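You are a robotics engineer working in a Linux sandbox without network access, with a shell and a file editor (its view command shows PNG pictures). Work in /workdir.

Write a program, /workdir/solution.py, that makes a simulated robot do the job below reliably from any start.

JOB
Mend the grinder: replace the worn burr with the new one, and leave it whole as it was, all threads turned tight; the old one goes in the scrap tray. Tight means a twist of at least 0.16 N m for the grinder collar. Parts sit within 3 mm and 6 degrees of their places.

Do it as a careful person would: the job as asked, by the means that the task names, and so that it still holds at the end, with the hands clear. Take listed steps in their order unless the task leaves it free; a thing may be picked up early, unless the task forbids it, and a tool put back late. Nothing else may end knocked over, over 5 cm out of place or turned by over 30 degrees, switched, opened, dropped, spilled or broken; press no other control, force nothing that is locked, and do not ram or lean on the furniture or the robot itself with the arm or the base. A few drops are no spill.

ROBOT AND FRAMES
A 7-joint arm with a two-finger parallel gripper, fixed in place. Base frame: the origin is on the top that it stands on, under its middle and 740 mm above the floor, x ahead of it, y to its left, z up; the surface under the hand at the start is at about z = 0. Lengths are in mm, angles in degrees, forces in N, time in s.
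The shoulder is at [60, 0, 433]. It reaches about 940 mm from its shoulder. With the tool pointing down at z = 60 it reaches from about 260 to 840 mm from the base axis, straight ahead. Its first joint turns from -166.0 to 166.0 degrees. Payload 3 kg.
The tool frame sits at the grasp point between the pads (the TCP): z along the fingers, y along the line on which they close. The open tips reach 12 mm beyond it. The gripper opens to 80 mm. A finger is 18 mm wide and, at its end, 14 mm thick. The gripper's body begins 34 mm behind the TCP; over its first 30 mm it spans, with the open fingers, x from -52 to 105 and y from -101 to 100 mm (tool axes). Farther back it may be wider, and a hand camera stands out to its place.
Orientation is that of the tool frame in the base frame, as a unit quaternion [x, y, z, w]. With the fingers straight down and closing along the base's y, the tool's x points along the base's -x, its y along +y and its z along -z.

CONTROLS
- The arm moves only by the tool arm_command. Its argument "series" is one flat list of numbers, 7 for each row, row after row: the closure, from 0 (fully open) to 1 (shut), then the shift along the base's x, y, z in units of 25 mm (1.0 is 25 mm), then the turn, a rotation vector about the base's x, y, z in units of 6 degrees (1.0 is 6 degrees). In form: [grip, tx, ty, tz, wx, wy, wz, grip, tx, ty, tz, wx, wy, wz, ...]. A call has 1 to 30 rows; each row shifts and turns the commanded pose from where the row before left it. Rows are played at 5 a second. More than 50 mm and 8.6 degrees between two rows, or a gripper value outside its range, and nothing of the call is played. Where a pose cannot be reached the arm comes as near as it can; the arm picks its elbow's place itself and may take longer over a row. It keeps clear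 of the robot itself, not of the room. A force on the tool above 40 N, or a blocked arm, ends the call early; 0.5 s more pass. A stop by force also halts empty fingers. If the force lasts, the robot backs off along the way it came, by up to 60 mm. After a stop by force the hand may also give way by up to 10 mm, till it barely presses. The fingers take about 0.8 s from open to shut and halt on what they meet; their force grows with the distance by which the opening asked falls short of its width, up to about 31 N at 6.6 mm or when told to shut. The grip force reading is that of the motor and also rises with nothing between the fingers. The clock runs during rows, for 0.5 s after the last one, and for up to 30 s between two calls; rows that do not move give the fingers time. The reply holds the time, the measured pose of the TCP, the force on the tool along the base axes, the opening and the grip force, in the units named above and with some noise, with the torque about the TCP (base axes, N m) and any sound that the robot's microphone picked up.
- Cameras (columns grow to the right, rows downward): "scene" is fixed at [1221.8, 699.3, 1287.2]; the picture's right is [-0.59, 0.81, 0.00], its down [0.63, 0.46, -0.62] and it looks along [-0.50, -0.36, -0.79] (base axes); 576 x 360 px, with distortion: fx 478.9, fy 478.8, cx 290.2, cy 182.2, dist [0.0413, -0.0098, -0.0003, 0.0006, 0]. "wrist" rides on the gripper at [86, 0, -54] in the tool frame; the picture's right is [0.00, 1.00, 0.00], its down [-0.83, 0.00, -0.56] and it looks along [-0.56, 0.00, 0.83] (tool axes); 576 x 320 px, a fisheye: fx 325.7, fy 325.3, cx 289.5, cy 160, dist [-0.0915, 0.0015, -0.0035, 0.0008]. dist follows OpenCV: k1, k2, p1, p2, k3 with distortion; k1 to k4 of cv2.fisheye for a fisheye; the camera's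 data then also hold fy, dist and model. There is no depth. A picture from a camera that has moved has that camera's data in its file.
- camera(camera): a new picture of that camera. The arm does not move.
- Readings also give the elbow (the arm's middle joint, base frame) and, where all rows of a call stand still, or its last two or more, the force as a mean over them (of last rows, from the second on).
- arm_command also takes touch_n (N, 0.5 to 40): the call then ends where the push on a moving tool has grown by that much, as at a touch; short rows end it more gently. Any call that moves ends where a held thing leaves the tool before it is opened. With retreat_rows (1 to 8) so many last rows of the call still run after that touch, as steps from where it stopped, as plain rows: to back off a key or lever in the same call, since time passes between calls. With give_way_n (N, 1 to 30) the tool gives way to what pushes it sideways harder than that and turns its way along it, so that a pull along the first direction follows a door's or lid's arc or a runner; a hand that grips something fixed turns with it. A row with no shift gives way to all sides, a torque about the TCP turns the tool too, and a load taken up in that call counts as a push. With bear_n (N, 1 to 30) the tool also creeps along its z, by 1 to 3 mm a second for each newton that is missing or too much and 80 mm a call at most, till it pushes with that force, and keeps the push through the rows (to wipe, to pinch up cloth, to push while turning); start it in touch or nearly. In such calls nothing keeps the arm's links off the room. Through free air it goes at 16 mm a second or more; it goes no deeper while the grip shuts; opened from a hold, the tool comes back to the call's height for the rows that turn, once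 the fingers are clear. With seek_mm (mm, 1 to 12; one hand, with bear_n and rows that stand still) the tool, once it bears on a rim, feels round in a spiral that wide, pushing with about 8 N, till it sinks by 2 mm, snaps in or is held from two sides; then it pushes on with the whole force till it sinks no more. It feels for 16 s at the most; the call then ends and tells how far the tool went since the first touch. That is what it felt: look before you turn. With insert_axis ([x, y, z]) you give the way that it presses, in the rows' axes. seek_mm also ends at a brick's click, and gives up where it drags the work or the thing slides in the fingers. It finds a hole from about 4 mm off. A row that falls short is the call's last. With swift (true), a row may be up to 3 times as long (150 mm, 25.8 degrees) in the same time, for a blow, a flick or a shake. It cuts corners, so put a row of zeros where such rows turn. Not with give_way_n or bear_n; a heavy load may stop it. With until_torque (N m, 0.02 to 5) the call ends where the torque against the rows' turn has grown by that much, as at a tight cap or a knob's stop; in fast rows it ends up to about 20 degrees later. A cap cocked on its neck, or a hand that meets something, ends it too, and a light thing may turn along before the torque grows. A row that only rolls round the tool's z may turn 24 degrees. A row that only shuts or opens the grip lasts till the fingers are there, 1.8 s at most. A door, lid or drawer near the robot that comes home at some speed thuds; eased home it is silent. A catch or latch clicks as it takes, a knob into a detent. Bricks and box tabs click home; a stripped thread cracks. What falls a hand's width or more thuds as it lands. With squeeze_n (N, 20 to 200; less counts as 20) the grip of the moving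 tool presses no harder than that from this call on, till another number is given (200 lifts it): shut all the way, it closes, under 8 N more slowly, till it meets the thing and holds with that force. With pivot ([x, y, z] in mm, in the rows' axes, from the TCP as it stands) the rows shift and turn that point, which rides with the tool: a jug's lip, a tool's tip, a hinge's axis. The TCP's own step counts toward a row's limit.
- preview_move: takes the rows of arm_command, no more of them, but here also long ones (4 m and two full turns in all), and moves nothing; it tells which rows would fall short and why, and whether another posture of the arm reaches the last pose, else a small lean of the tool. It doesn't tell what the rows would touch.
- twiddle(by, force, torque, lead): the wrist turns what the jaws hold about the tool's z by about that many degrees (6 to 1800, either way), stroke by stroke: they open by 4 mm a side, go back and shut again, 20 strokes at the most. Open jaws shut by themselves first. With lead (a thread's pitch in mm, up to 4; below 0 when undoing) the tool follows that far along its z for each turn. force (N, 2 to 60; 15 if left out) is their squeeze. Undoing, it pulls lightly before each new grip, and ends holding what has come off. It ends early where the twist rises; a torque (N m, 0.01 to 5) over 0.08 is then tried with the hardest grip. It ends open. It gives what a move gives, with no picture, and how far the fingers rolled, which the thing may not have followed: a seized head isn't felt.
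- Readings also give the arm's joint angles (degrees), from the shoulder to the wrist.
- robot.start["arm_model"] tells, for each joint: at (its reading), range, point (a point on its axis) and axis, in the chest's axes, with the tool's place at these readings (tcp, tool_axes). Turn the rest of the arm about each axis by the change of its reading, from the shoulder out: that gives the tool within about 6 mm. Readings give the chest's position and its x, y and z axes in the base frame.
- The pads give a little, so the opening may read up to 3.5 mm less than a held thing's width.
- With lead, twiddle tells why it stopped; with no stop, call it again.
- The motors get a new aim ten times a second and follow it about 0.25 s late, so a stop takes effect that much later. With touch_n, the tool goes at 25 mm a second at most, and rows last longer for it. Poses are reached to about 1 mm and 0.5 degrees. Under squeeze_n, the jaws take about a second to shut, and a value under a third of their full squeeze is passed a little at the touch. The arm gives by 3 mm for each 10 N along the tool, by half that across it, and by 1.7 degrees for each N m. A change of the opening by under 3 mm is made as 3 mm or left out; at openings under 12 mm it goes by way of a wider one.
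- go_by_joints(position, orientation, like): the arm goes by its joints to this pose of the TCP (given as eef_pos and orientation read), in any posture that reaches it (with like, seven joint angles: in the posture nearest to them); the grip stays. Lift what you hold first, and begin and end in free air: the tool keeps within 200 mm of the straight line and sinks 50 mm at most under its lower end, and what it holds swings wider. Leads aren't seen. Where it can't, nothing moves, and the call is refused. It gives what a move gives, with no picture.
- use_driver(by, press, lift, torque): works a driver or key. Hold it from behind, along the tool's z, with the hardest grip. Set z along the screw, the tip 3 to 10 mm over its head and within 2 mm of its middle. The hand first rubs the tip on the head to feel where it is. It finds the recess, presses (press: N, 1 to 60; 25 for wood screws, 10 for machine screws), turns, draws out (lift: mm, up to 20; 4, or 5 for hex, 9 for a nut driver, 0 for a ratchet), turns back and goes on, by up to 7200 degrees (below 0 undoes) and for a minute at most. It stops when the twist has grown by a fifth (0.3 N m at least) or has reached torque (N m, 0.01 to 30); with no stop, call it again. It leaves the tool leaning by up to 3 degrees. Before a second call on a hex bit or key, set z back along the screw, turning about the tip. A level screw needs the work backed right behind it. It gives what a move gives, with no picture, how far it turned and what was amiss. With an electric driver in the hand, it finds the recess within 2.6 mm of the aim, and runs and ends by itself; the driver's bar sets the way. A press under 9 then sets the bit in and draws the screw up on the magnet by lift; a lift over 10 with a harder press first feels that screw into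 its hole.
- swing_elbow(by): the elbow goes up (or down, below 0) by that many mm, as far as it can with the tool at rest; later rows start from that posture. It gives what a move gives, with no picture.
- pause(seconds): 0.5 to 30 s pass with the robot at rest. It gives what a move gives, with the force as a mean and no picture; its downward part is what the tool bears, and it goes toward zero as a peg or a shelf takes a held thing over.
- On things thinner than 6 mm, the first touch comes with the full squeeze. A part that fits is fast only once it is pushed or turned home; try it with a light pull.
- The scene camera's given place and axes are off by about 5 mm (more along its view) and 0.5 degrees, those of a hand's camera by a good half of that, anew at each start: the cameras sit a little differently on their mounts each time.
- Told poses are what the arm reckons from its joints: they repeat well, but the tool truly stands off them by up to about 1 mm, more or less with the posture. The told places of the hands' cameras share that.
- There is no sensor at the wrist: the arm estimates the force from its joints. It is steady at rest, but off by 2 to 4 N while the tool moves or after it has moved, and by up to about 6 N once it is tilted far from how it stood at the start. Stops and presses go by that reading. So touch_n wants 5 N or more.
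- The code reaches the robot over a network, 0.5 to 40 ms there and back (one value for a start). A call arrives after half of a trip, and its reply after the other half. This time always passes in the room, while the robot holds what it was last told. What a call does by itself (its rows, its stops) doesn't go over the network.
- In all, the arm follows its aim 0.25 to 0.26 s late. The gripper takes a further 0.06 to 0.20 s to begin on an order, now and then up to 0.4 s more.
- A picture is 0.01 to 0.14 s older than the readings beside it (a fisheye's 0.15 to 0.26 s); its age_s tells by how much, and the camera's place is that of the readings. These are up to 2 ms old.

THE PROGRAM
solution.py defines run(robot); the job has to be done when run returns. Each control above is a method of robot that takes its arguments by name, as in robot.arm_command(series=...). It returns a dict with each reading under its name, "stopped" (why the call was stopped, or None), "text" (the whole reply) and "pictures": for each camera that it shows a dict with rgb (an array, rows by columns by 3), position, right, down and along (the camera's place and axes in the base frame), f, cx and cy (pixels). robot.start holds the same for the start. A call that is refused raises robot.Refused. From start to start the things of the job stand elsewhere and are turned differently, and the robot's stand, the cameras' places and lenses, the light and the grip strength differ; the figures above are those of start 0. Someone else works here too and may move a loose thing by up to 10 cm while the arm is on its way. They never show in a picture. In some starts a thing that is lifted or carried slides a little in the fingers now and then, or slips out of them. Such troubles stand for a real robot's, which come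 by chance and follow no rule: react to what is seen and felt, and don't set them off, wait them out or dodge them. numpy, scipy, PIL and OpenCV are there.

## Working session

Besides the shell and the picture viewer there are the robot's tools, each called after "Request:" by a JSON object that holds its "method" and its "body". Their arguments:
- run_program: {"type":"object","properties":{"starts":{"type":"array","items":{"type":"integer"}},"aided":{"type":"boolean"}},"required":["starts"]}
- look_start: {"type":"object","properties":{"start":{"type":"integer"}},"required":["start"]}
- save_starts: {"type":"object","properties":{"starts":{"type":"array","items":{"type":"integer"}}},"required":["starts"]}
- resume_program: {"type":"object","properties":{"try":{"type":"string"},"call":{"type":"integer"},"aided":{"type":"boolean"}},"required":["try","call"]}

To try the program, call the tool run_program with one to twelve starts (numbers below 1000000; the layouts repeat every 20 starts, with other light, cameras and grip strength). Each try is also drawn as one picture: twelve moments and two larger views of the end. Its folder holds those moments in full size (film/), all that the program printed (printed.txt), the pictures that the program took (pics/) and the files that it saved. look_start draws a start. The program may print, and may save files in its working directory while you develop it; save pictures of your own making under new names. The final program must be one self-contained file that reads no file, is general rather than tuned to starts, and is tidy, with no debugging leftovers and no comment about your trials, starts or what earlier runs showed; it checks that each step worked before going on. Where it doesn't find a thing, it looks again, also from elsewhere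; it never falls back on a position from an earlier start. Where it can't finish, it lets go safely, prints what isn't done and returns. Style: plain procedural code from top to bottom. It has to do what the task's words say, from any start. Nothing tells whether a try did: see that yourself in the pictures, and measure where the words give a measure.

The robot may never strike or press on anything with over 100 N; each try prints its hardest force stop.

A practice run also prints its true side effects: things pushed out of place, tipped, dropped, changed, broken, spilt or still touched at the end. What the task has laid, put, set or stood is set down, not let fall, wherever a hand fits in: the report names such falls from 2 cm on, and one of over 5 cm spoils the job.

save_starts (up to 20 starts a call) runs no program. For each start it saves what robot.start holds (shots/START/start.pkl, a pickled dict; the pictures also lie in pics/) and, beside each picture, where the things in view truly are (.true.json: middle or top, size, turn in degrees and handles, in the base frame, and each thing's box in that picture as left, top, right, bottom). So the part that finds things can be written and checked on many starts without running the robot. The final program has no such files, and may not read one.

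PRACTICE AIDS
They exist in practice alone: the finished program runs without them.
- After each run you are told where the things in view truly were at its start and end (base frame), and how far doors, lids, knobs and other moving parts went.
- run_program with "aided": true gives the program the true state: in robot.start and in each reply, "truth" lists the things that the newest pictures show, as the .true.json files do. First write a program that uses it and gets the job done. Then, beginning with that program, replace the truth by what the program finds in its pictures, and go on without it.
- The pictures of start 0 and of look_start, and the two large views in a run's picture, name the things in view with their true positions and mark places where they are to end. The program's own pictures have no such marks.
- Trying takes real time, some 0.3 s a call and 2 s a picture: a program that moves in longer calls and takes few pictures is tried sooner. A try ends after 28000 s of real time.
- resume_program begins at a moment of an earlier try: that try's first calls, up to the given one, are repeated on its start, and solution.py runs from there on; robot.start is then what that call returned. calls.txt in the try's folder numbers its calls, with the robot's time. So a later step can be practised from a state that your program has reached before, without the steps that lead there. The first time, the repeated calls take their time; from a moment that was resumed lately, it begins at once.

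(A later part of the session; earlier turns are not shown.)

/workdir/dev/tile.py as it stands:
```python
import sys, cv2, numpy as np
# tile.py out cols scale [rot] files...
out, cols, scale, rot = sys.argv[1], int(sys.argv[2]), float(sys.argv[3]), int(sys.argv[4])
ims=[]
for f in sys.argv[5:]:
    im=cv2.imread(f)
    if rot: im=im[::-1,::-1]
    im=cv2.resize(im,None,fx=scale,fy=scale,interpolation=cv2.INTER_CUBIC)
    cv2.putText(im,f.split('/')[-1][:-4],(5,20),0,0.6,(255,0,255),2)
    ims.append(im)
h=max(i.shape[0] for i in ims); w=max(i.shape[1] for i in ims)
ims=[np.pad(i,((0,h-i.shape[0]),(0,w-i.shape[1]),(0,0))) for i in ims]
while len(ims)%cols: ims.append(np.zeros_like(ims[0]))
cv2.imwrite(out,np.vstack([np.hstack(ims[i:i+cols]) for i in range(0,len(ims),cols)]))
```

Request:
{"method": "resume_program", "body": {"try": "runs/007_start8", "call": 73, "aided": true}}

```text
start 8: the program ran to its end; ended at 309 s after 20 calls; force stops 0; side effects: none; picture: runs/008_start8/film.png
truly, at the start (base frame, mm): new burr middle [347.0, 76.0, 12.0], turned -59.0 degrees; bean hopper middle [480.0, 90.0, 187.0], turned 0.0 degrees; hopper lid middle [480.0, 90.0, 239.0], turned 0.0 degrees; grinder collar middle [480.0, 90.0, 133.0], turned 0.0 degrees; scrap tray top [710.0, 30.0, 4.0], turned 0.0 degrees; grinder body middle [480.0, 62.0, 64.0], turned 0.0 degrees
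truly, at the end (base frame, mm): new burr middle [347.0, 76.0, 12.0], turned -59.0 degrees; pressure ring middle [482.0, 90.0, 132.0], turned 0.0 degrees; bean hopper middle [619.0, 286.0, 44.0], turned 0.0 degrees; hopper lid middle [719.0, 200.0, 15.0], turned 0.0 degrees; grinder collar middle [480.0, 90.0, 139.0], turned 62.0 degrees; scrap tray top [710.0, 30.0, 4.0], turned 0.0 degrees; grinder body middle [480.0, 62.0, 64.0], turned 0.0 degrees; scrap tray middle [710.0, 30.0, 14.0], turned 0.0 degrees; leaflet middle [130.0, 363.0, 133.0], turned 4.0 degrees
T [0.25, -0.04, -0.12] op 57.1 ff 35.8
      ['out of reach, approached as far as the arm can: row 2 (row 2: joint 7 at its end (1 is at the shoulder); short by 4.0 mm and 1.0 degrees)']
snap a
      * new burr [347.0, 76.0, 12.0] [42.0, 42.0, 24.0] -59.0 0 [0.0, 24.0]
      * bean hopper [619.0, 286.0, 44.0] [92.0, 92.0, 88.0] 0.0 0 [0.0, 88.0]
      * hopper lid [719.0, 200.0, 15.0] [94.0, 94.0, 29.0] 0.0 0 [0.0, 29.0]
      * grinder collar [482.0, 90.0, 157.0] [58.0, 58.0, 47.0] 63.0 0 [133.0, 181.0]
      * worn burr [480.0, 90.0, 117.0] [42.0, 42.0, 24.0] 0.0 0 [105.0, 129.0]
low t 303.3 p [481.8, 89.4, 163.3] yaw -86.5 tilt 0.70 F [-0.3, -2.4, -0.7] T [0.26, -0.04, -0.12] op 57.1 ff 36.2
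      ['out of reach, approached as far as the arm can: row 1 (row 1: joint 7 at its end (1 is at the shoulder); short by 18.0 mm and 8.0 degrees)']
touch t 304.9 p [484.4, 89.0, 164.3] yaw -86.5 tilt 1.30 F [-2.6, -2.4, -0.3] T [0.28, 0.04, -0.02] op 57.1 ff 35.7
      ["stopped in row 5: the force on the tool changed by as much as was asked; the commanded pose now lies on the row's line, as far along as the tool got"]
snap b
      * new burr [347.0, 76.0, 12.0] [42.0, 42.0, 24.0] -59.0 0 [0.0, 24.0]
      * bean hopper [619.0, 286.0, 44.0] [92.0, 92.0, 88.0] 0.0 0 [0.0, 88.0]
      * hopper lid [719.0, 200.0, 15.0] [94.0, 94.0, 29.0] 0.0 0 [0.0, 29.0]
      * grinder collar [485.0, 89.0, 158.0] [58.0, 58.0, 47.0] 63.0 1 [134.0, 182.0]
      * worn burr [481.0, 90.0, 117.0] [42.0, 42.0, 24.0] 0.0 0 [105.0, 129.0]
open t 306.5 p [484.5, 89.0, 164.3] yaw -86.5 tilt 1.30 F [-0.2, -2.4, -0.1] T [0.3, -0.02, -0.03] op 79.9 ff 0.0
      ['mean force: [-0.82, -2.28, -0.35]']
snap c
      * new burr [347.0, 76.0, 12.0] [42.0, 42.0, 24.0] -59.0 0 [0.0, 24.0]
      * pressure ring [482.0, 90.0, 132.0] [46.0, 46.0, 16.0] 0.0 0 [124.0, 140.0]
      * bean hopper [619.0, 286.0, 44.0] [92.0, 92.0, 88.0] 0.0 0 [0.0, 88.0]
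      * hopper lid [719.0, 200.0, 15.0] [94.0, 94.0, 29.0] 0.0 0 [0.0, 29.0]
      * grinder collar [480.0, 90.0, 139.0] [58.0, 58.0, 47.0] 62.0 0 [115.0, 162.0]
snap d
      * new burr [347.0, 76.0, 12.0] [42.0, 42.0, 24.0] -59.0 0 [0.0, 24.0]
      * pressure ring [482.0, 90.0, 132.0] [46.0, 46.0, 16.0] 0.0 0 [124.0, 140.0]
      * bean hopper [619.0, 286.0, 44.0] [92.0, 92.0, 88.0] 0.0 0 [0.0, 88.0]
      * hopper lid [719.0, 200.0, 15.0] [94.0, 94.0, 29.0] 0.0 0 [0.0, 29.0]
      * grinder collar [480.0, 90.0, 139.0] [58.0, 58.0, 47.0] 62.0 0 [115.0, 162.0]
```

```bash
cd /workdir && cat > dev/lib.py <<'E'
import numpy as np, cv2, pickle, time
from scipy.spatial.transform import Rotation as Rot
Z = np.array([0, 0, 1.])
DOWN = Rot.from_quat([0, 1, 0, 0])
S = {}
def note(r):
    S['r'] = r
    return r
def pos(): return np.array(S['r']['eef_pos'], float)
def rot(): return Rot.from_quat(S['r']['orientation'])
def azimuth(p): return np.degrees(np.arctan2(p[1], p[0] - 60))
def tool_rot(yaw, tilt=(0, 0)):
    return Rot.from_rotvec([tilt[0], tilt[1], 0], degrees=True) * Rot.from_euler('z', yaw, degrees=True) * DOWN
def sync():
    z = rot().apply(Z); ax = np.cross(-Z, z); n = np.linalg.norm(ax)
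    tilt = ax[:2] / max(n, 1e-9) * np.degrees(np.arctan2(n, -z[2]))
    yaw = np.degrees((Rot.from_rotvec([*tilt, 0], degrees=True).inv() * rot() * DOWN.inv()).as_rotvec()[2])
    guess = azimuth(pos()) - S['r']['joint angles'][6]
    yaw += 360 * np.round((guess - yaw) / 360)
    S['aim'] = np.array([*pos(), yaw, *tilt])
def begin(robot, g=0):
    note(robot.start); S['g'] = g; sync()
def brief(tag=''):
    r = S['r']
    R = rot().as_matrix()
    print(tag, 't', r['time'], 'p', r['eef_pos'], 'yaw %.1f' % np.degrees(np.arctan2(-R[1,0], -R[0,0])), 'tilt %.2f' % np.degrees(np.arccos(min(1,-R[2,2]))), 'F', r['contact_force'], 'T', r['ft_torque'], 'op', r['opening'], 'ff', r['finger_force'])
    extra=[l[:110] for l in r['text'].split('\n') if l.split(':')[0] not in ('time','eef_pos','orientation','contact_force','ft_torque','opening','finger_force','joint angles','elbow','chest position','chest axes',"joints allow a turn about the tool's z of",'mean force')]
    if extra: print('     ', extra)
def move(robot, p=None, yaw=None, tilt=None, opening=None, step=40, rstep=8, hold=0, **kw):
    if opening is not None: S['g'] = 1 - opening / 80
    a = S['aim'].copy(); b = a.copy()
    if p is not None: b[:3] = p
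    if yaw is not None: b[3] = yaw; b[4:] = 0
    if tilt is not None: b[4:] = tilt
    n = max(1, int(np.ceil(max(np.linalg.norm((b - a)[:3]) / step, np.linalg.norm((b - a)[3:]) / rstep))))
    path = [a + (b - a) * i / n for i in range(n + 1)] + [b] * hold
    rows = [[S['g'], *((v - u)[:3] / 25), *((tool_rot(v[3], v[4:]) * tool_rot(u[3], u[4:]).inv()).as_rotvec(degrees=True) / 6)] for u, v in zip(path, path[1:])]
    S['aim'] = b
    for i in range(0, len(rows), 30):
        r = note(robot.arm_command(series=[float(x) for row in rows[i:i+30] for x in row], **kw))
        if r['stopped'] or 'out of reach' in r['text'] or 'bear_n' in kw or 'give_way_n' in kw:
            sync(); break
    return r
def grip(robot, opening, n=1, **kw):
    S['g'] = 1 - opening / 80
    return note(robot.arm_command(series=[S['g'],0,0,0,0,0,0]*n, **kw))
def snap(robot, name, cam='wrist', show=()):
    r = robot.camera(camera=cam)
    pic = r['pictures'][cam]
    pickle.dump((pic, {k:v for k,v in r.items() if k!='pictures'}), open(name + '.pkl', 'wb'))
    cv2.imwrite(name + '.png', pic['rgb'][:, :, ::-1])
    for t in r.get('truth', []):
        if 'centre' in t and any(s in t['name'] for s in show): print('      *', name, t['name'], t['centre'], t['yaw'], t['tilt'], t['foot_top_z'])
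    return pic
def look(robot, name, target, dist, yaw=0, show=()):
    R = tool_rot(yaw)
    p = np.array(target) - R.apply([-0.561, 0, 0.828]) * dist - R.apply([86, 0, -54])
    move(robot, p, yaw, hold=1)
    return snap(robot, name, show=show)
E
cat > dev/e6.py <<'E'
def run(robot):
    begin(robot, 0.1)
    G = np.array([480., 90, 0])
    move(robot, G + 145*Z, 0, opening=80); brief('at')
    grip(robot, 0); brief('grip')
    move(robot, G + 200*Z, step=5, touch_n=10); brief('lift'); snap(robot, 'a', show=['collar','ring'])
    P = np.array([610., 170, 0])
    move(robot, P + 200*Z, step=25); move(robot, P + 45*Z, step=25); brief('low')
    move(robot, P + 20*Z, touch_n=5, step=2); brief('touch'); snap(robot,'b')
    grip(robot, 80); brief('open')
    move(robot, P + 110*Z, step=10); snap(robot, 'c')
    move(robot, P + 220*Z)
    look(robot, 'd', G + 135*Z, 130, show=['ring','worn'])
    move(robot, G + 170*Z); move(robot, G + 141*Z, step=5, touch_n=6); brief('at ring')
    grip(robot, 0); brief('grip'); snap(robot, 'e', show=['ring','worn'])
    move(robot, G + 180*Z, step=5, touch_n=10); brief('lift'); snap(robot, 'f', show=['ring','worn'])
    P = np.array([500., 260, 0])
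    move(robot, P + 180*Z, step=25); move(robot, P + 30*Z, step=25); brief('low')
    move(robot, P + 10*Z, touch_n=5, step=2); brief('touch'); snap(robot,'g')
    grip(robot, 80); brief('open')
    move(robot, P + 80*Z, step=10); snap(robot, 'h', show=['ring'])
    move(robot, P + 200*Z)
    look(robot, 'i', G + 129*Z, 130, show=['ring','worn'])
    move(robot, G + 170*Z); move(robot, G + 131*Z, step=5, touch_n=6); brief('at burr')
    grip(robot, 0); brief('grip'); snap(robot, 'j', show=['worn'])
    move(robot, G + 170*Z, step=5, touch_n=10); brief('lift'); snap(robot, 'k', show=['worn'])
    move(robot, G + 200*Z)
    P = np.array([710., 30, 0])
    move(robot, P + 200*Z, step=25); move(robot, P + 45*Z, step=25); brief('low')
    move(robot, P + 20*Z, touch_n=5, step=2); brief('touch')
    grip(robot, 55); brief('open')
    move(robot, P + 90*Z, step=10); snap(robot, 'l', show=['worn'])
    move(robot, P + 200*Z, opening=80)
    look(robot, 'm', G + 118*Z, 130)
E
cat dev/lib.py dev/e6.py > solution.py
```

```text
(no output)
```

Request:
{"method": "resume_program", "body": {"try": "runs/007_start8", "call": 73, "aided": true}}

```text
start 8: the program ran to its end; ended at 353 s after 47 calls; force stops 0; side effects: none; picture: runs/009_start8/film.png
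truly, at the start (base frame, mm): new burr middle [347.0, 76.0, 12.0], turned -59.0 degrees; bean hopper middle [480.0, 90.0, 187.0], turned 0.0 degrees; hopper lid middle [480.0, 90.0, 239.0], turned 0.0 degrees; grinder collar middle [480.0, 90.0, 133.0], turned 0.0 degrees; scrap tray top [710.0, 30.0, 4.0], turned 0.0 degrees; grinder body middle [480.0, 62.0, 64.0], turned 0.0 degrees
truly, at the end (base frame, mm): new burr middle [347.0, 76.0, 12.0], turned -59.0 degrees; pressure ring middle [500.0, 260.0, 8.0], turned 0.0 degrees; bean hopper middle [623.0, 321.0, 44.0], turned 0.0 degrees; hopper lid middle [719.0, 200.0, 15.0], turned 0.0 degrees; grinder collar middle [610.0, 170.0, 24.0], turned 63.0 degrees; worn burr middle [711.0, 30.0, 16.0], turned 0.0 degrees; scrap tray top [710.0, 30.0, 4.0], turned 0.0 degrees; grinder body middle [480.0, 62.0, 64.0], turned 0.0 degrees; scrap tray middle [710.0, 30.0, 14.0], turned 0.0 degrees
47, -0.08, -0.01] op 79.8 ff 0.0
      * d pressure ring [480.0, 90.0, 132.0] 0.0 0 [124.0, 140.0]
      * d worn burr [480.0, 90.0, 117.0] 0.0 0 [105.0, 129.0]
at ring t 317.8 p [479.8, 90.5, 141.8] yaw -0.1 tilt 0.41 F [-0.3, -1.1, 0.1] T [0.21, -0.12, -0.08] op 79.8 ff 0.1
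grip t 319.4 p [479.6, 90.2, 141.7] yaw 0.2 tilt 0.36 F [1.1, -2.9, -1.2] T [0.37, 0.02, -0.04] op 44.7 ff 35.7
      * e pressure ring [480.0, 90.0, 132.0] 0.0 0 [124.0, 140.0]
      * e worn burr [480.0, 90.0, 117.0] 0.0 0 [105.0, 129.0]
lift t 321.6 p [479.9, 90.1, 180.8] yaw 0.2 tilt 0.36 F [1.4, -2.9, -0.3] T [0.39, 0.18, -0.11] op 44.7 ff 36.2
      * f pressure ring [480.0, 90.0, 171.0] 0.0 0 [163.0, 179.0]
      * f worn burr [480.0, 90.0, 117.0] 0.0 0 [105.0, 129.0]
low t 325.3 p [500.3, 259.7, 31.2] yaw 0.2 tilt 0.11 F [-1.2, -2.5, 0.4] T [0.42, -0.09, -0.01] op 44.7 ff 35.9
touch t 327.6 p [501.0, 259.8, 17.7] yaw 0.2 tilt 0.23 F [-0.2, -1.8, 1.1] T [0.2, -0.2, -0.04] op 44.7 ff 35.6
      ['stopped in row 9: the force on the tool changed by as much as was asked; the commanded pose now lies on the ro']
open t 328.8 p [500.3, 260.4, 17.6] yaw 0.2 tilt 0.23 F [-0.3, -2.2, 0.4] T [0.27, -0.21, -0.08] op 79.7 ff 0.0
      * h pressure ring [500.0, 260.0, 8.0] 0.0 0 [0.0, 16.0]
      * i pressure ring [500.0, 260.0, 8.0] 0.0 0 [0.0, 16.0]
      * i worn burr [480.0, 90.0, 117.0] 0.0 0 [105.0, 129.0]
at burr t 336.5 p [479.5, 89.9, 130.4] yaw -0.1 tilt 0.32 F [0.3, -2.7, 0.7] T [0.37, -0.03, 0.06] op 79.7 ff 0.0
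grip t 338.2 p [479.4, 89.6, 130.3] yaw -0.1 tilt 0.32 F [-0.1, -2.8, 1.0] T [0.38, -0.06, 0.04] op 49.1 ff 35.5
      * j worn burr [480.0, 90.0, 117.0] 0.0 0 [105.0, 129.0]
lift t 339.1 p [479.6, 90.3, 131.8] yaw 0.0 tilt 0.51 F [-0.2, -2.6, 1.2] T [0.42, -0.02, -0.13] op 41.4 ff 35.7
      ['stopped in row 2: the force on the tool changed by as much as was asked; the commanded pose now lies on the ro']
      * k worn burr [480.0, 90.0, 117.0] 0.0 0 [105.0, 129.0]
low t 344.7 p [710.0, 29.5, 45.5] yaw -0.0 tilt 0.34 F [0.2, -3.0, -1.6] T [0.3, -0.03, -0.05] op 41.4 ff 35.0
touch t 347.2 p [710.4, 29.8, 31.3] yaw -0.0 tilt 0.23 F [-0.7, -3.0, 1.4] T [0.4, -0.14, -0.14] op 41.4 ff 36.1
      ['stopped in row 10: the force on the tool changed by as much as was asked; the commanded pose now lies on the r']
open t 348.1 p [709.9, 29.8, 31.2] yaw -0.0 tilt 0.23 F [-0.3, -4.1, 0.2] T [0.41, -0.08, -0.08] op 55.4 ff 0.0
      * l worn burr [711.0, 30.0, 16.0] 0.0 0 [4.0, 28.0]
```

```bash
cd /workdir && d=runs/009_start8; head -12 $d/printed.txt | cut -c1-170; python3 dev/tile.py pics/t.png 3 1 1 $d/a.png $d/b.png $d/c.png $d/d.png $d/e.png $d/f.png $d/h.png $d/i.png $d/j.png $d/k.png $d/l.png $d/m.png; tail -1 $d/calls.txt; python3 - <<'E'
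import cv2,numpy as np
d='runs/009_start8/'
ims=[cv2.resize(cv2.imread(d+n+'.png')[::-1,::-1][60:260,188:388],None,fx=3,fy=3,interpolation=cv2.INTER_CUBIC) for n in 'dim']
cv2.imwrite('pics/t2.png',np.hstack(ims))
E
```

```text
at t 297.9 p [480.5, 89.9, 146.7] yaw -0.1 tilt 0.41 F [0.0, -3.0, -0.8] T [0.54, -0.01, -0.02] op 79.7 ff 0.0
grip t 299.5 p [480.4, 90.0, 146.7] yaw -0.1 tilt 0.41 F [0.1, -3.4, -0.4] T [0.57, -0.02, -0.01] op 57.5 ff 35.7
lift t 302.2 p [479.9, 89.8, 202.0] yaw -0.1 tilt 0.41 F [1.3, -3.7, -0.6] T [0.45, 0.12, -0.24] op 57.8 ff 36.2
      * a pressure ring [480.0, 90.0, 132.0] 0.0 0 [124.0, 140.0]
      * a grinder collar [480.0, 90.0, 194.0] 63.0 0 [170.0, 217.0]
low t 306.3 p [610.8, 168.4, 48.0] yaw -0.2 tilt 0.58 F [-0.1, -5.1, -1.9] T [0.48, -0.06, -0.12] op 57.8 ff 35.8
touch t 308.9 p [610.5, 169.9, 31.8] yaw -0.1 tilt 0.32 F [0.6, -2.7, 0.6] T [0.49, -0.07, -0.01] op 57.8 ff 35.8
      ['stopped in row 10: the force on the tool changed by as much as was asked; the commanded pose now lies on the r']
open t 310.4 p [610.5, 170.0, 31.7] yaw -0.1 tilt 0.32 F [0.7, -2.5, 0.0] T [0.47, -0.08, -0.01] op 79.8 ff 0.0
      * d pressure ring [480.0, 90.0, 132.0] 0.0 0 [124.0, 140.0]
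      * d worn burr [480.0, 90.0, 117.0] 0.0 0 [105.0, 129.0]
at ring t 317.8 p [479.8, 90.5, 141.8] yaw -0.1 tilt 0.41 F [-0.3, -1.1, 0.1] T [0.21, -0.12, -0.08] op 79.8 ff 0.1
120 353.0 s camera
```

View /workdir/pics/t.png

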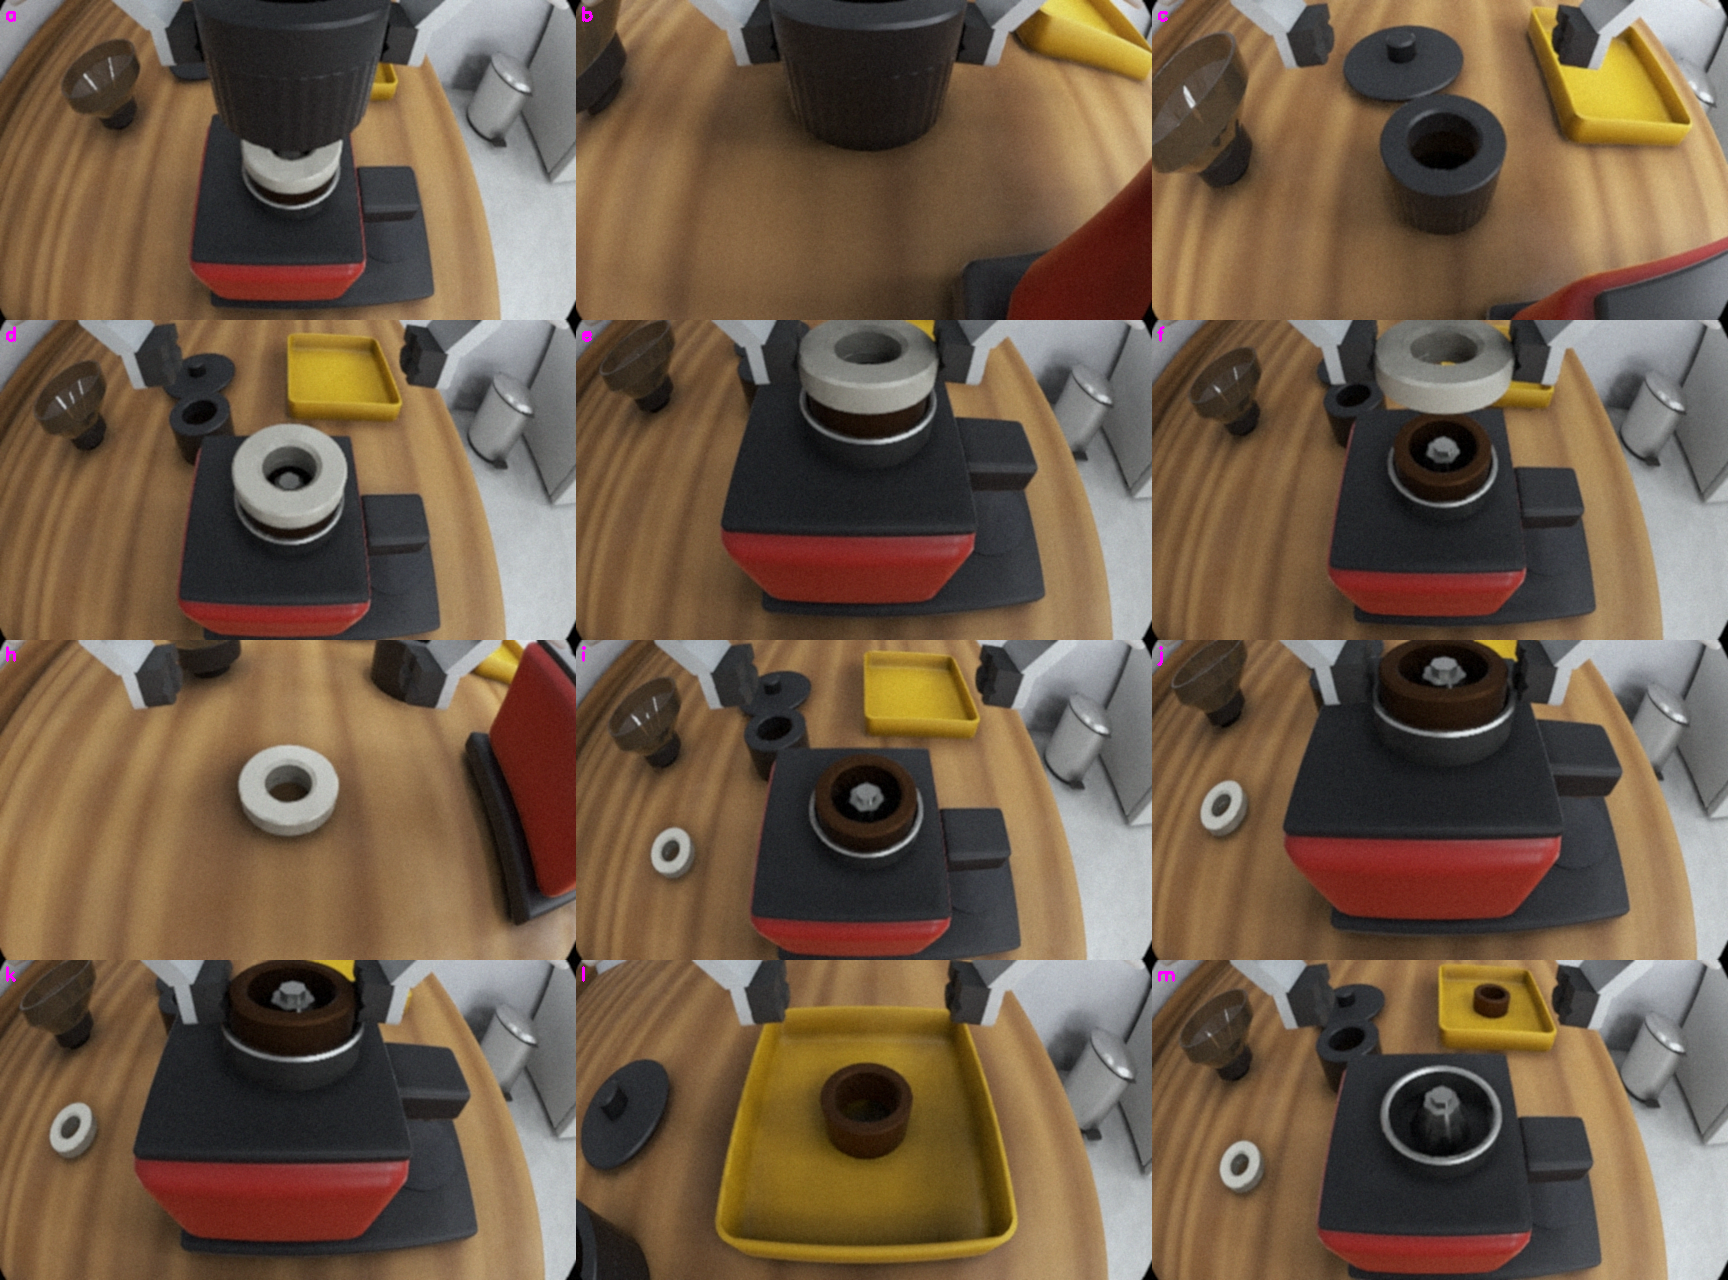

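View /workdir/pics/t2.png

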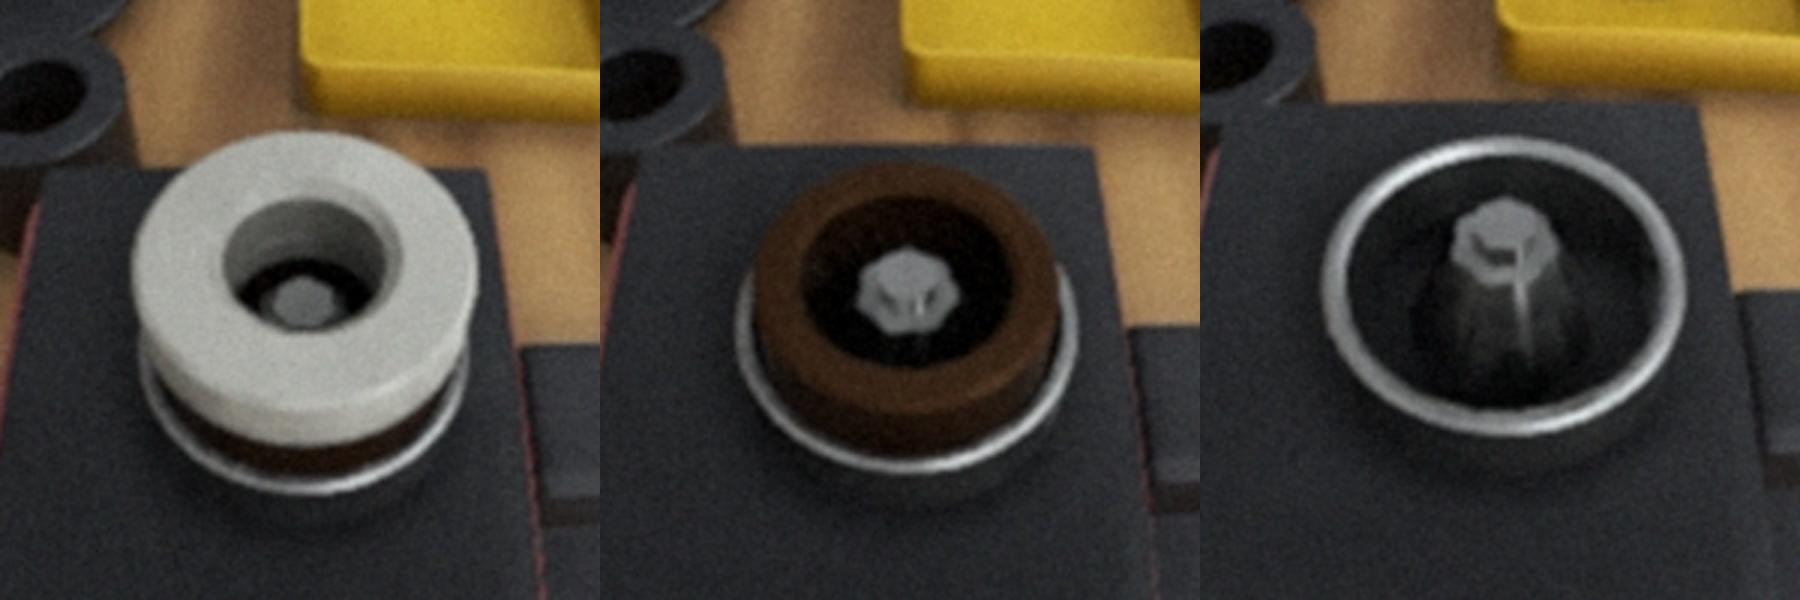

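```bash
cd /workdir && cat > dev/e7.py <<'E'
def run(robot):
    begin(robot, 0)
    G = np.array([480., 90, 0])
    B = np.array([347., 76, 0])
    move(robot, G + 200*Z); move(robot, B + 200*Z); look(robot, 'a', B + 24*Z, 130)
    move(robot, B + 60*Z); move(robot, B + 28.5*Z, step=5, touch_n=6); brief('at burr')
    grip(robot, 0); brief('grip'); snap(robot, 'b', show=['new'])
    move(robot, B + 190*Z, step=25); move(robot, G + 190*Z, step=25); move(robot, G + 165*Z, step=25); snap(robot, 'c', show=['new'])
    move(robot, G + 125*Z, step=2, touch_n=6); brief('in'); snap(robot, 'd', show=['new'])
    grip(robot, 70); move(robot, G + 200*Z, step=20); snap(robot, 'e', show=['new'])
    B = np.array([500., 260, 0])
    move(robot, B + 200*Z); move(robot, B + 50*Z); move(robot, B + 15*Z, step=5, touch_n=6); brief('at ring')
    grip(robot, 0); brief('grip')
    move(robot, B + 190*Z, step=25); move(robot, G + 190*Z, step=25); move(robot, G + 155*Z, step=25); snap(robot, 'f', show=['ring'])
    move(robot, G + 130*Z, step=2, touch_n=6); brief('in'); snap(robot, 'g', show=['ring'])
    grip(robot, 80); move(robot, G + 200*Z, step=20); snap(robot, 'h', show=['ring'])
    B = np.array([610., 170, 0])
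    move(robot, B + 200*Z); move(robot, B + 70*Z); move(robot, B + 32*Z, step=5, touch_n=6); brief('at collar')
    grip(robot, 0); brief('grip')
    move(robot, B + 200*Z, step=25); move(robot, G + 200*Z, step=25); move(robot, G + 180*Z, step=25); snap(robot, 'i', show=['collar'])
    move(robot, G + 135*Z, step=2, touch_n=6); brief('in'); snap(robot, 'j', show=['collar'])
    for i in range(3):
        note(robot.twiddle(by=1400, force=30, lead=2, torque=0.3)); brief('tw'); snap(robot, f'k{i}', show=['collar'])
        if 'twist' in S['r']['text']: break
E
cat dev/lib.py dev/e7.py > solution.py
```

```text
(no output)
```

Request:
{"method": "resume_program", "body": {"try": "runs/009_start8", "call": 120, "aided": true}}

```text
start 8: the program ran to its end; ended at 494 s after 44 calls; force stops 0; side effects: none; picture: runs/010_start8/film.png
truly, at the start (base frame, mm): new burr middle [347.0, 76.0, 12.0], turned -59.0 degrees; bean hopper middle [480.0, 90.0, 187.0], turned 0.0 degrees; hopper lid middle [480.0, 90.0, 239.0], turned 0.0 degrees; grinder collar middle [480.0, 90.0, 133.0], turned 0.0 degrees; scrap tray top [710.0, 30.0, 4.0], turned 0.0 degrees; grinder body middle [480.0, 62.0, 64.0], turned 0.0 degrees
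truly, at the end (base frame, mm): pressure ring middle [480.0, 90.0, 132.0], turned 0.0 degrees; bean hopper middle [623.0, 321.0, 44.0], turned 0.0 degrees; hopper lid middle [719.0, 200.0, 15.0], turned 0.0 degrees; grinder collar middle [480.0, 90.0, 133.0], turned 65.0 degrees; worn burr middle [711.0, 30.0, 16.0], turned 0.0 degrees; scrap tray top [710.0, 30.0, 4.0], turned 0.0 degrees; grinder body middle [480.0, 62.0, 64.0], turned 0.0 degrees; scrap tray middle [710.0, 30.0, 14.0], turned 0.0 degrees; leaflet middle [130.0, 363.0, 133.0], turned 4.0 degrees
at burr t 360.2 p [347.0, 76.8, 28.1] yaw -0.1 tilt 0.11 F [0.2, -1.1, 0.4] T [0.17, 0.03, -0.11] op 79.9 ff 0.0
grip t 362.0 p [346.8, 76.6, 28.0] yaw -0.1 tilt 0.36 F [0.9, -2.2, -0.6] T [0.23, -0.02, -0.07] op 41.4 ff 36.5
      * b new burr [346.0, 77.0, 12.0] -59.0 0 [0.0, 24.0]
      * c new burr [480.0, 90.0, 148.0] -59.0 0 [136.0, 160.0]
in t 371.2 p [480.7, 89.9, 132.9] yaw -0.1 tilt 0.16 F [0.1, -2.3, 0.1] T [0.32, 0.0, -0.03] op 41.4 ff 36.1
      ['stopped in row 18: the force on the tool changed by as much as was asked; the commanded pose now lies on the r']
      * d new burr [480.0, 91.0, 117.0] -59.0 0 [105.0, 129.0]
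      * e new burr [480.0, 91.0, 117.0] -59.0 0 [105.0, 129.0]
at ring t 378.7 p [500.0, 260.3, 15.0] yaw -0.1 tilt 0.11 F [0.7, -2.6, 0.0] T [0.26, 0.05, -0.07] op 70.6 ff 0.0
grip t 380.3 p [500.1, 260.3, 15.0] yaw -0.1 tilt 0.11 F [0.8, -2.4, 0.1] T [0.25, 0.07, -0.08] op 44.8 ff 35.6
      * f pressure ring [480.0, 91.0, 148.0] 0.0 0 [140.0, 156.0]
in t 387.8 p [479.3, 89.9, 139.0] yaw -0.1 tilt 0.11 F [0.1, -2.7, 1.9] T [0.34, -0.1, -0.06] op 44.8 ff 35.7
      ['stopped in row 11: the force on the tool changed by as much as was asked; the commanded pose now lies on the r']
      * g pressure ring [480.0, 90.0, 132.0] 0.0 0 [124.0, 140.0]
      * h pressure ring [480.0, 90.0, 132.0] 0.0 0 [124.0, 140.0]
at collar t 395.1 p [610.1, 170.5, 31.4] yaw -0.0 tilt 0.11 F [-0.7, -2.7, 2.1] T [0.38, -0.08, 0.0] op 79.8 ff 0.0
grip t 396.8 p [610.1, 170.5, 31.4] yaw -0.0 tilt 0.11 F [-0.9, -3.1, 2.0] T [0.43, -0.09, 0.0] op 57.8 ff 36.2
      * i grinder collar [480.0, 91.0, 171.0] 63.0 0 [148.0, 195.0]
in t 405.6 p [479.8, 89.5, 146.7] yaw 0.0 tilt 0.26 F [-2.1, -2.3, 0.9] T [0.3, -0.3, -0.18] op 57.8 ff 36.1
      ['stopped in row 18: the force on the tool changed by as much as was asked; the commanded pose now lies on the r']
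      * j grinder collar [480.0, 90.0, 139.0] 63.0 0 [115.0, 162.0]
tw t 470.8 p [480.0, 89.5, 140.7] yaw -131.0 tilt 0.36 F [1.0, -3.2, 0.4] T [0.47, 0.04, -0.01] op 72.8 ff 0.0
      ['fingers rolled: 1030.0', 'strokes: 7']
      * k0 grinder collar [480.0, 90.0, 133.0] 111.0 0 [109.0, 156.0]
tw t 494.4 p [480.2, 89.2, 139.9] yaw 59.6 tilt 0.11 F [0.0, -1.8, 0.6] T [0.2, -0.06, -0.09] op 72.7 ff 0.1
      ['fingers rolled: 47.0', 'strokes: 2', 'stopped: the twist at the wrist rose to the torque asked for']
      * k1 grinder collar [480.0, 90.0, 133.0] 65.0 0 [109.0, 156.0]
```

```bash
cd /workdir && tail -6 runs/010_start8/calls.txt; cat > dev/e8.py <<'E'
def run(robot):
    begin(robot, 0.1)
    G = np.array([480., 90, 0])
    move(robot, G + 141*Z, 90, opening=75); brief('at')
    move(robot, yaw=80, hold=3); brief('free')
    move(robot, yaw=70, hold=3); brief('free')
    grip(robot, 0); brief('grip')
    for i in range(30):
        r = move(robot, yaw=S['aim'][3]-4, rstep=2, hold=3)
        c = [t for t in r['truth'] if 'collar' in t['name']]
        r = robot.camera(camera='wrist') if i % 3 == 2 else r
        c = [t['yaw'] for t in r['truth'] if 'collar' in t['name']]
        R = rot().as_matrix()
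        print(i, 'aim %.0f yaw %.1f' % (S['aim'][3], np.degrees(np.arctan2(-R[1,0], -R[0,0]))), S['r']['ft_torque'], S['r']['contact_force'], c, [l for l in S['r']['text'].split('\n') if 'sound' in l or 'heard' in l or 'stop' in l or 'crack' in l])
E
cat dev/lib.py dev/e8.py > solution.py
```

```text
159 405.6 s arm_command
160 405.6 s camera
161 470.8 s twiddle
162 470.9 s camera
163 494.4 s twiddle
164 494.4 s camera
```

Request:
{"method": "resume_program", "body": {"try": "runs/010_start8", "call": 162, "aided": true}}

```text
start 8: the program ran to its end; ended at 528 s after 44 calls; force stops 0; side effects: mill collar is still touched; picture: runs/011_start8/film.png
truly, at the start (base frame, mm): new burr middle [347.0, 76.0, 12.0], turned -59.0 degrees; bean hopper middle [480.0, 90.0, 187.0], turned 0.0 degrees; hopper lid middle [480.0, 90.0, 239.0], turned 0.0 degrees; grinder collar middle [480.0, 90.0, 133.0], turned 0.0 degrees; scrap tray top [710.0, 30.0, 4.0], turned 0.0 degrees; grinder body middle [480.0, 62.0, 64.0], turned 0.0 degrees
truly, at the end (base frame, mm): pressure ring middle [479.0, 89.0, 132.0], turned -2.0 degrees; bean hopper middle [623.0, 321.0, 44.0], turned 0.0 degrees; hopper lid middle [719.0, 200.0, 15.0], turned 0.0 degrees; grinder collar middle [479.0, 89.0, 133.0], turned 61.0 degrees; worn burr middle [711.0, 30.0, 16.0], turned 0.0 degrees; scrap tray top [710.0, 30.0, 4.0], turned 0.0 degrees; grinder body middle [479.0, 62.0, 64.0], turned -2.0 degrees; scrap tray middle [710.0, 30.0, 14.0], turned 0.0 degrees; leaflet middle [130.0, 363.0, 133.0], turned 4.0 degrees
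at t 477.1 p [480.0, 88.9, 140.4] yaw 90.3 tilt 0.47 F [0.5, -1.8, -0.2] T [0.2, -0.01, 0.02] op 75.7 ff 0.1
free t 478.6 p [479.5, 89.0, 140.2] yaw 80.3 tilt 0.47 F [0.6, -2.2, 0.1] T [0.3, 0.03, -0.07] op 75.7 ff 0.2
free t 480.2 p [479.5, 89.1, 140.7] yaw 70.2 tilt 0.36 F [0.4, -1.1, -0.7] T [0.22, -0.02, -0.06] op 75.7 ff 0.2
grip t 481.8 p [480.1, 88.9, 140.7] yaw 70.0 tilt 0.36 F [3.8, -1.7, -1.2] T [0.22, 0.01, -0.02] op 58.0 ff 35.9
0 aim 66 yaw 66.3 [0.09, -0.02, 0.0] [0.4, -1.7, 0.5] [108.0] []
1 aim 62 yaw 62.3 [0.21, -0.02, -0.08] [-0.1, -1.3, -0.3] [104.0] []
2 aim 58 yaw 58.3 [0.31, 0.07, -0.03] [1.0, -1.1, 1.5] [100.0] []
3 aim 54 yaw 54.3 [0.39, 0.06, 0.01] [-0.3, -2.3, 0.3] [96.0] []
4 aim 50 yaw 50.3 [0.29, 0.04, -0.06] [1.5, -2.5, 0.6] [92.0] []
5 aim 46 yaw 46.5 [0.27, 0.1, 0.04] [1.5, -2.9, 0.3] [88.0] []
6 aim 42 yaw 42.5 [0.28, 0.13, 0.06] [1.8, -1.4, -0.6] [84.0] []
7 aim 38 yaw 38.5 [0.32, 0.0, 0.06] [0.7, -2.8, 0.8] [80.0] []
8 aim 34 yaw 34.4 [0.1, 0.1, 0.18] [1.8, -1.9, 0.0] [76.0] []
9 aim 30 yaw 30.5 [0.18, 0.07, 0.23] [1.1, -1.9, 0.8] [72.0] []
10 aim 26 yaw 26.6 [0.29, -0.03, 0.22] [0.9, -2.7, 1.4] [68.0] []
11 aim 22 yaw 22.7 [0.2, -0.11, 0.17] [-0.4, -1.8, 0.3] [64.0] []
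12 aim 18 yaw 20.1 [0.32, 0.09, 1.02] [2.1, -2.5, 0.1] [63.0] []
13 aim 14 yaw 16.4 [0.16, 0.0, 1.17] [3.8, -1.8, 1.2] [62.0] []
14 aim 10 yaw 11.9 [0.61, 0.05, 0.69] [4.0, -4.9, 1.4] [62.0] []
15 aim 6 yaw 7.1 [0.36, -0.02, 0.44] [5.2, -2.0, 0.3] [62.0] []
16 aim 2 yaw 4.4 [0.23, 0.05, 1.16] [1.5, -3.4, 0.6] [61.0] []
17 aim -2 yaw 1.0 [0.23, -0.02, 1.56] [0.7, -2.4, 0.3] [61.0] []
18 aim -6 yaw -3.6 [0.28, -0.03, 1.21] [-0.1, -4.1, 0.4] [61.0] []
19 aim -10 yaw -7.6 [0.17, 0.0, 1.07] [1.0, -3.7, 1.0] [61.0] []
20 aim -14 yaw -11.8 [0.35, -0.02, 1.07] [0.2, -3.5, -0.1] [61.0] []
21 aim -18 yaw -16.8 [0.32, -0.05, 0.59] [-4.5, -1.0, 2.6] [61.0] []
22 aim -22 yaw -19.6 [0.41, -0.1, 1.31] [-1.1, -4.7, 3.0] [61.0] []
23 aim -26 yaw -23.3 [0.55, 0.0, 1.51] [2.3, -4.7, 1.3] [61.0] []
24 aim -30 yaw -27.5 [0.41, 0.02, 1.3] [1.2, -4.3, 2.9] [61.0] []
25 aim -34 yaw -32.2 [0.55, -0.05, 0.7] [-0.5, -3.0, 3.8] [61.0] []
26 aim -38 yaw -36.1 [0.19, 0.04, 0.84] [0.7, -2.4, 3.7] [61.0] []
27 aim -42 yaw -40.5 [0.3, 0.04, 0.86] [3.8, -7.9, 1.6] [61.0] []
28 aim -46 yaw -43.3 [0.39, 0.04, 1.41] [-0.5, -5.8, 2.5] [61.0] []
29 aim -50 yaw -47.5 [0.3, 0.01, 1.29] [-1.2, -4.8, 3.1] [61.0] []
```

```bash
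cd /workdir && cat > dev/e9.py <<'E'
def probe(robot, name, G, hi, lo, offs):
    for dx, dy in offs:
        C = G + [dx, dy, 0]
        move(robot, C + hi*Z, step=10, hold=1)
        p0 = pos()
        r = move(robot, C + lo*Z, step=2, touch_n=6)
        print(name, (dx, dy), 'above', (p0-G).round(1)[:2], 'ends', (pos()-G).round(1), r['contact_force'])
        move(robot, pos()*[1,1,0] + hi*Z, step=10)
def run(robot):
    begin(robot, 0)
    G = np.array([480., 90, 0])
    offs = [(0,0),(1,0),(2,0),(3,0),(4,0),(0,-1),(0,-2),(0,-3),(0,-4)]
    B = np.array([347., 76, 0])
    move(robot, G + 200*Z, 0); move(robot, B + 200*Z)
    move(robot, B + 60*Z); move(robot, B + 28.5*Z, step=5, touch_n=6)
    grip(robot, 0)
    move(robot, B + 190*Z, step=25); move(robot, G + 190*Z, step=25)
    probe(robot, 'burr', G, 154, 128, offs)
    move(robot, G + 154*Z);move(robot, G + 125*Z, step=2, touch_n=6); snap(robot, 'd', show=['new'])
    grip(robot, 70); move(robot, G + 200*Z, step=20)
    B = np.array([500., 260, 0])
    move(robot, B + 200*Z); move(robot, B + 50*Z); move(robot, B + 15*Z, step=5, touch_n=6)
    grip(robot, 0)
    move(robot, B + 190*Z, step=25); move(robot, G + 190*Z, step=25)
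    probe(robot, 'ring', G, 150, 133, offs)
    move(robot, G + 150*Z);move(robot, G + 130*Z, step=2, touch_n=6); snap(robot, 'g', show=['ring'])
    grip(robot, 80); move(robot, G + 200*Z, step=20)
    B = np.array([610., 170, 0])
    move(robot, B + 200*Z); move(robot, B + 70*Z); move(robot, B + 32*Z, step=5, touch_n=6)
    grip(robot, 0)
    move(robot, B + 200*Z, step=25); move(robot, G + 200*Z, step=25)
    probe(robot, 'collar', G, 177, 140, offs)
    move(robot, G + 177*Z);move(robot, G + 135*Z, step=2, touch_n=6); snap(robot, 'j', show=['collar'])
    for i in range(3):
        note(robot.twiddle(by=1400, force=30, lead=2, torque=0.4)); brief('tw'); snap(robot, f'k{i}', show=['collar'])
        if 'twist' in S['r']['text']: break
    sync(); move(robot, G + 220*Z, opening=80); move(robot, yaw=0)
    B = np.array([623., 321+44, 0])
    move(robot, B + 220*Z, opening=24); move(robot, B + 120*Z); move(robot, B + 81*Z, step=5, touch_n=6)
    grip(robot, 0); brief('hopper')
    move(robot, B + 260*Z, step=25); W = G + [0,44,0]; move(robot, W + 260*Z, step=25); snap(robot, 'l', show=['hopper'])
    probe(robot, 'hopper', W, 243, 218, offs)
    move(robot, W + 243*Z);move(robot, W + 215*Z, step=2, touch_n=6); snap(robot, 'm', show=['hopper'])
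    grip(robot, 20); move(robot, W + 290*Z, step=20)
    B = np.array([719., 200, 0])
    move(robot, B + 290*Z, opening=50); move(robot, B + 70*Z); move(robot, B + 25*Z, step=5, touch_n=6)
    grip(robot, 0); brief('lid')
    move(robot, B + 290*Z, step=25); move(robot, G + 290*Z, step=25)
    probe(robot, 'lid', G, 262, 243, offs)
    move(robot, G + 262*Z);move(robot, G + 240*Z, step=2, touch_n=6)
    grip(robot, 50); move(robot, G + 340*Z, step=20); snap(robot, 'n', show=['hopper'])
E
cat dev/lib.py dev/e9.py > solution.py
```

```text
(no output)
```

Request:
{"method": "resume_program", "body": {"try": "runs/009_start8", "call": 120, "aided": true}}

```text
start 8: the program ran to its end; ended at 679 s after 198 calls; force stops 0; side effects: mill hopper on the floor; picture: runs/012_start8/film.png
truly, at the start (base frame, mm): new burr middle [347.0, 76.0, 12.0], turned -59.0 degrees; bean hopper middle [480.0, 90.0, 187.0], turned 0.0 degrees; hopper lid middle [480.0, 90.0, 239.0], turned 0.0 degrees; grinder collar middle [480.0, 90.0, 133.0], turned 0.0 degrees; scrap tray top [710.0, 30.0, 4.0], turned 0.0 degrees; grinder body middle [480.0, 62.0, 64.0], turned 0.0 degrees
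truly, at the end (base frame, mm): pressure ring middle [362.0, 47.0, 8.0], turned -69.0 degrees; bean hopper middle [-12.0, -606.0, -705.0], turned 52.0 degrees; hopper lid middle [480.0, 91.0, 137.0], turned 1.0 degrees; grinder collar middle [349.0, -21.0, 24.0], turned 24.0 degrees; worn burr middle [711.0, 30.0, 16.0], turned 0.0 degrees; scrap tray top [710.0, 30.0, 4.0], turned 0.0 degrees; grinder body middle [476.0, 61.0, 64.0], turned 2.0 degrees; scrap tray middle [710.0, 30.0, 14.0], turned 0.0 degrees
, 47.0]
tw t 550.9 p [478.7, 90.8, 148.5] yaw 50.1 tilt 0.36 F [1.9, -2.8, -0.2] T [0.31, 0.17, 0.0] op 0.0 ff 27.8
      ['fingers rolled: 0.0', 'strokes: 0', 'stopped: the jaws are shut, and hold nothing']
      * k1 grinder collar [351.0, -24.0, 24.0] 39.0 180 [0.0, 47.0]
tw t 553.0 p [478.7, 90.8, 148.5] yaw 50.1 tilt 0.36 F [2.2, -2.7, -0.2] T [0.3, 0.2, -0.01] op 0.0 ff 27.8
      ['fingers rolled: 0.0', 'strokes: 0', 'stopped: the jaws are shut, and hold nothing']
      * k2 grinder collar [351.0, -24.0, 24.0] 39.0 180 [0.0, 47.0]
hopper t 562.3 p [623.2, 365.4, 81.6] yaw -0.2 tilt 0.36 F [-0.1, -3.1, 1.7] T [0.3, 0.09, -0.07] op 3.2 ff 36.1
      * l bean hopper [480.0, 91.0, 222.0] -1.0 1 [178.0, 267.0]
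      * l hopper lid [719.0, 200.0, 15.0] 0.0 0 [0.0, 29.0]
hopper (0, 0) above [0.2 0.6] ends [2.000e-01 8.000e-01 2.186e+02] [-0.2, -2.7, -0.5]
hopper (1, 0) above [0.7 0.6] ends [  1.4   0.7 218.9] [-0.4, -2.8, 0.9]
hopper (2, 0) above [2.3 0.1] ends [  2.6   0.5 219.5] [1.7, -1.2, 1.0]
hopper (3, 0) above [3.1 0.7] ends [  3.2   0.5 219.2] [-0.5, -3.1, -0.7]
hopper (4, 0) above [4.2 0.8] ends [  4.3   1.1 219.5] [1.2, -2.5, -0.7]
hopper (0, -1) above [0.1 0.1] ends [  0.3   0.3 220. ] [1.0, -3.1, -0.4]
hopper (0, -2) above [ 0.4 -1.2] ends [  0.4  -1.5 220. ] [-1.1, -1.8, -1.7]
hopper (0, -3) above [ 0.  -2.1] ends [  0.   -2.1 219.9] [-0.1, -1.6, -1.0]
hopper (0, -4) above [ 0.5 -3.2] ends [  0.   -3.2 220.1] [0.6, -3.2, -1.3]
      * m bean hopper [480.0, 91.0, 179.0] -1.0 1 [134.0, 224.0]
      * m hopper lid [719.0, 200.0, 15.0] 0.0 0 [0.0, 29.0]
lid t 627.9 p [718.8, 200.8, 27.0] yaw -0.1 tilt 0.11 F [-1.2, -1.9, 1.1] T [0.26, -0.23, -0.02] op 20.9 ff 35.8
lid (0, 0) above [0.4 0.6] ends [  0.3   0.4 245. ] [0.0, -3.1, 0.9]
lid (1, 0) above [1.3 1.1] ends [  1.    0.7 245.2] [2.2, -2.5, -0.5]
lid (2, 0) above [2. 1.] ends [  1.8   0.6 245.1] [-0.2, -1.8, -0.3]
lid (3, 0) above [3.  0.6] ends [  3.    0.8 245.1] [1.1, -1.8, -0.6]
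lid (4, 0) above [4.5 1.1] ends [  4.4   1.  245.3] [3.4, -2.7, 0.1]
lid (0, -1) above [0.1 0. ] ends [-1.000e-01 -1.000e-01  2.454e+02] [0.5, -1.5, -0.2]
lid (0, -2) above [ 0.4 -1.1] ends [  0.4  -1.1 245.1] [1.9, -3.0, 0.4]
lid (0, -3) above [ 0.  -1.8] ends [  0.   -1.9 245.2] [1.1, -2.5, 0.2]
lid (0, -4) above [-0.4 -3. ] ends [ 2.000e-01 -3.300e+00  2.452e+02] [2.0, -3.2, 0.6]
      * n bean hopper [-12.0, -606.0, -705.0] 52.0 68 [-780.0, -631.0]
      * n hopper lid [480.0, 91.0, 137.0] 1.0 0 [122.0, 151.0]
```

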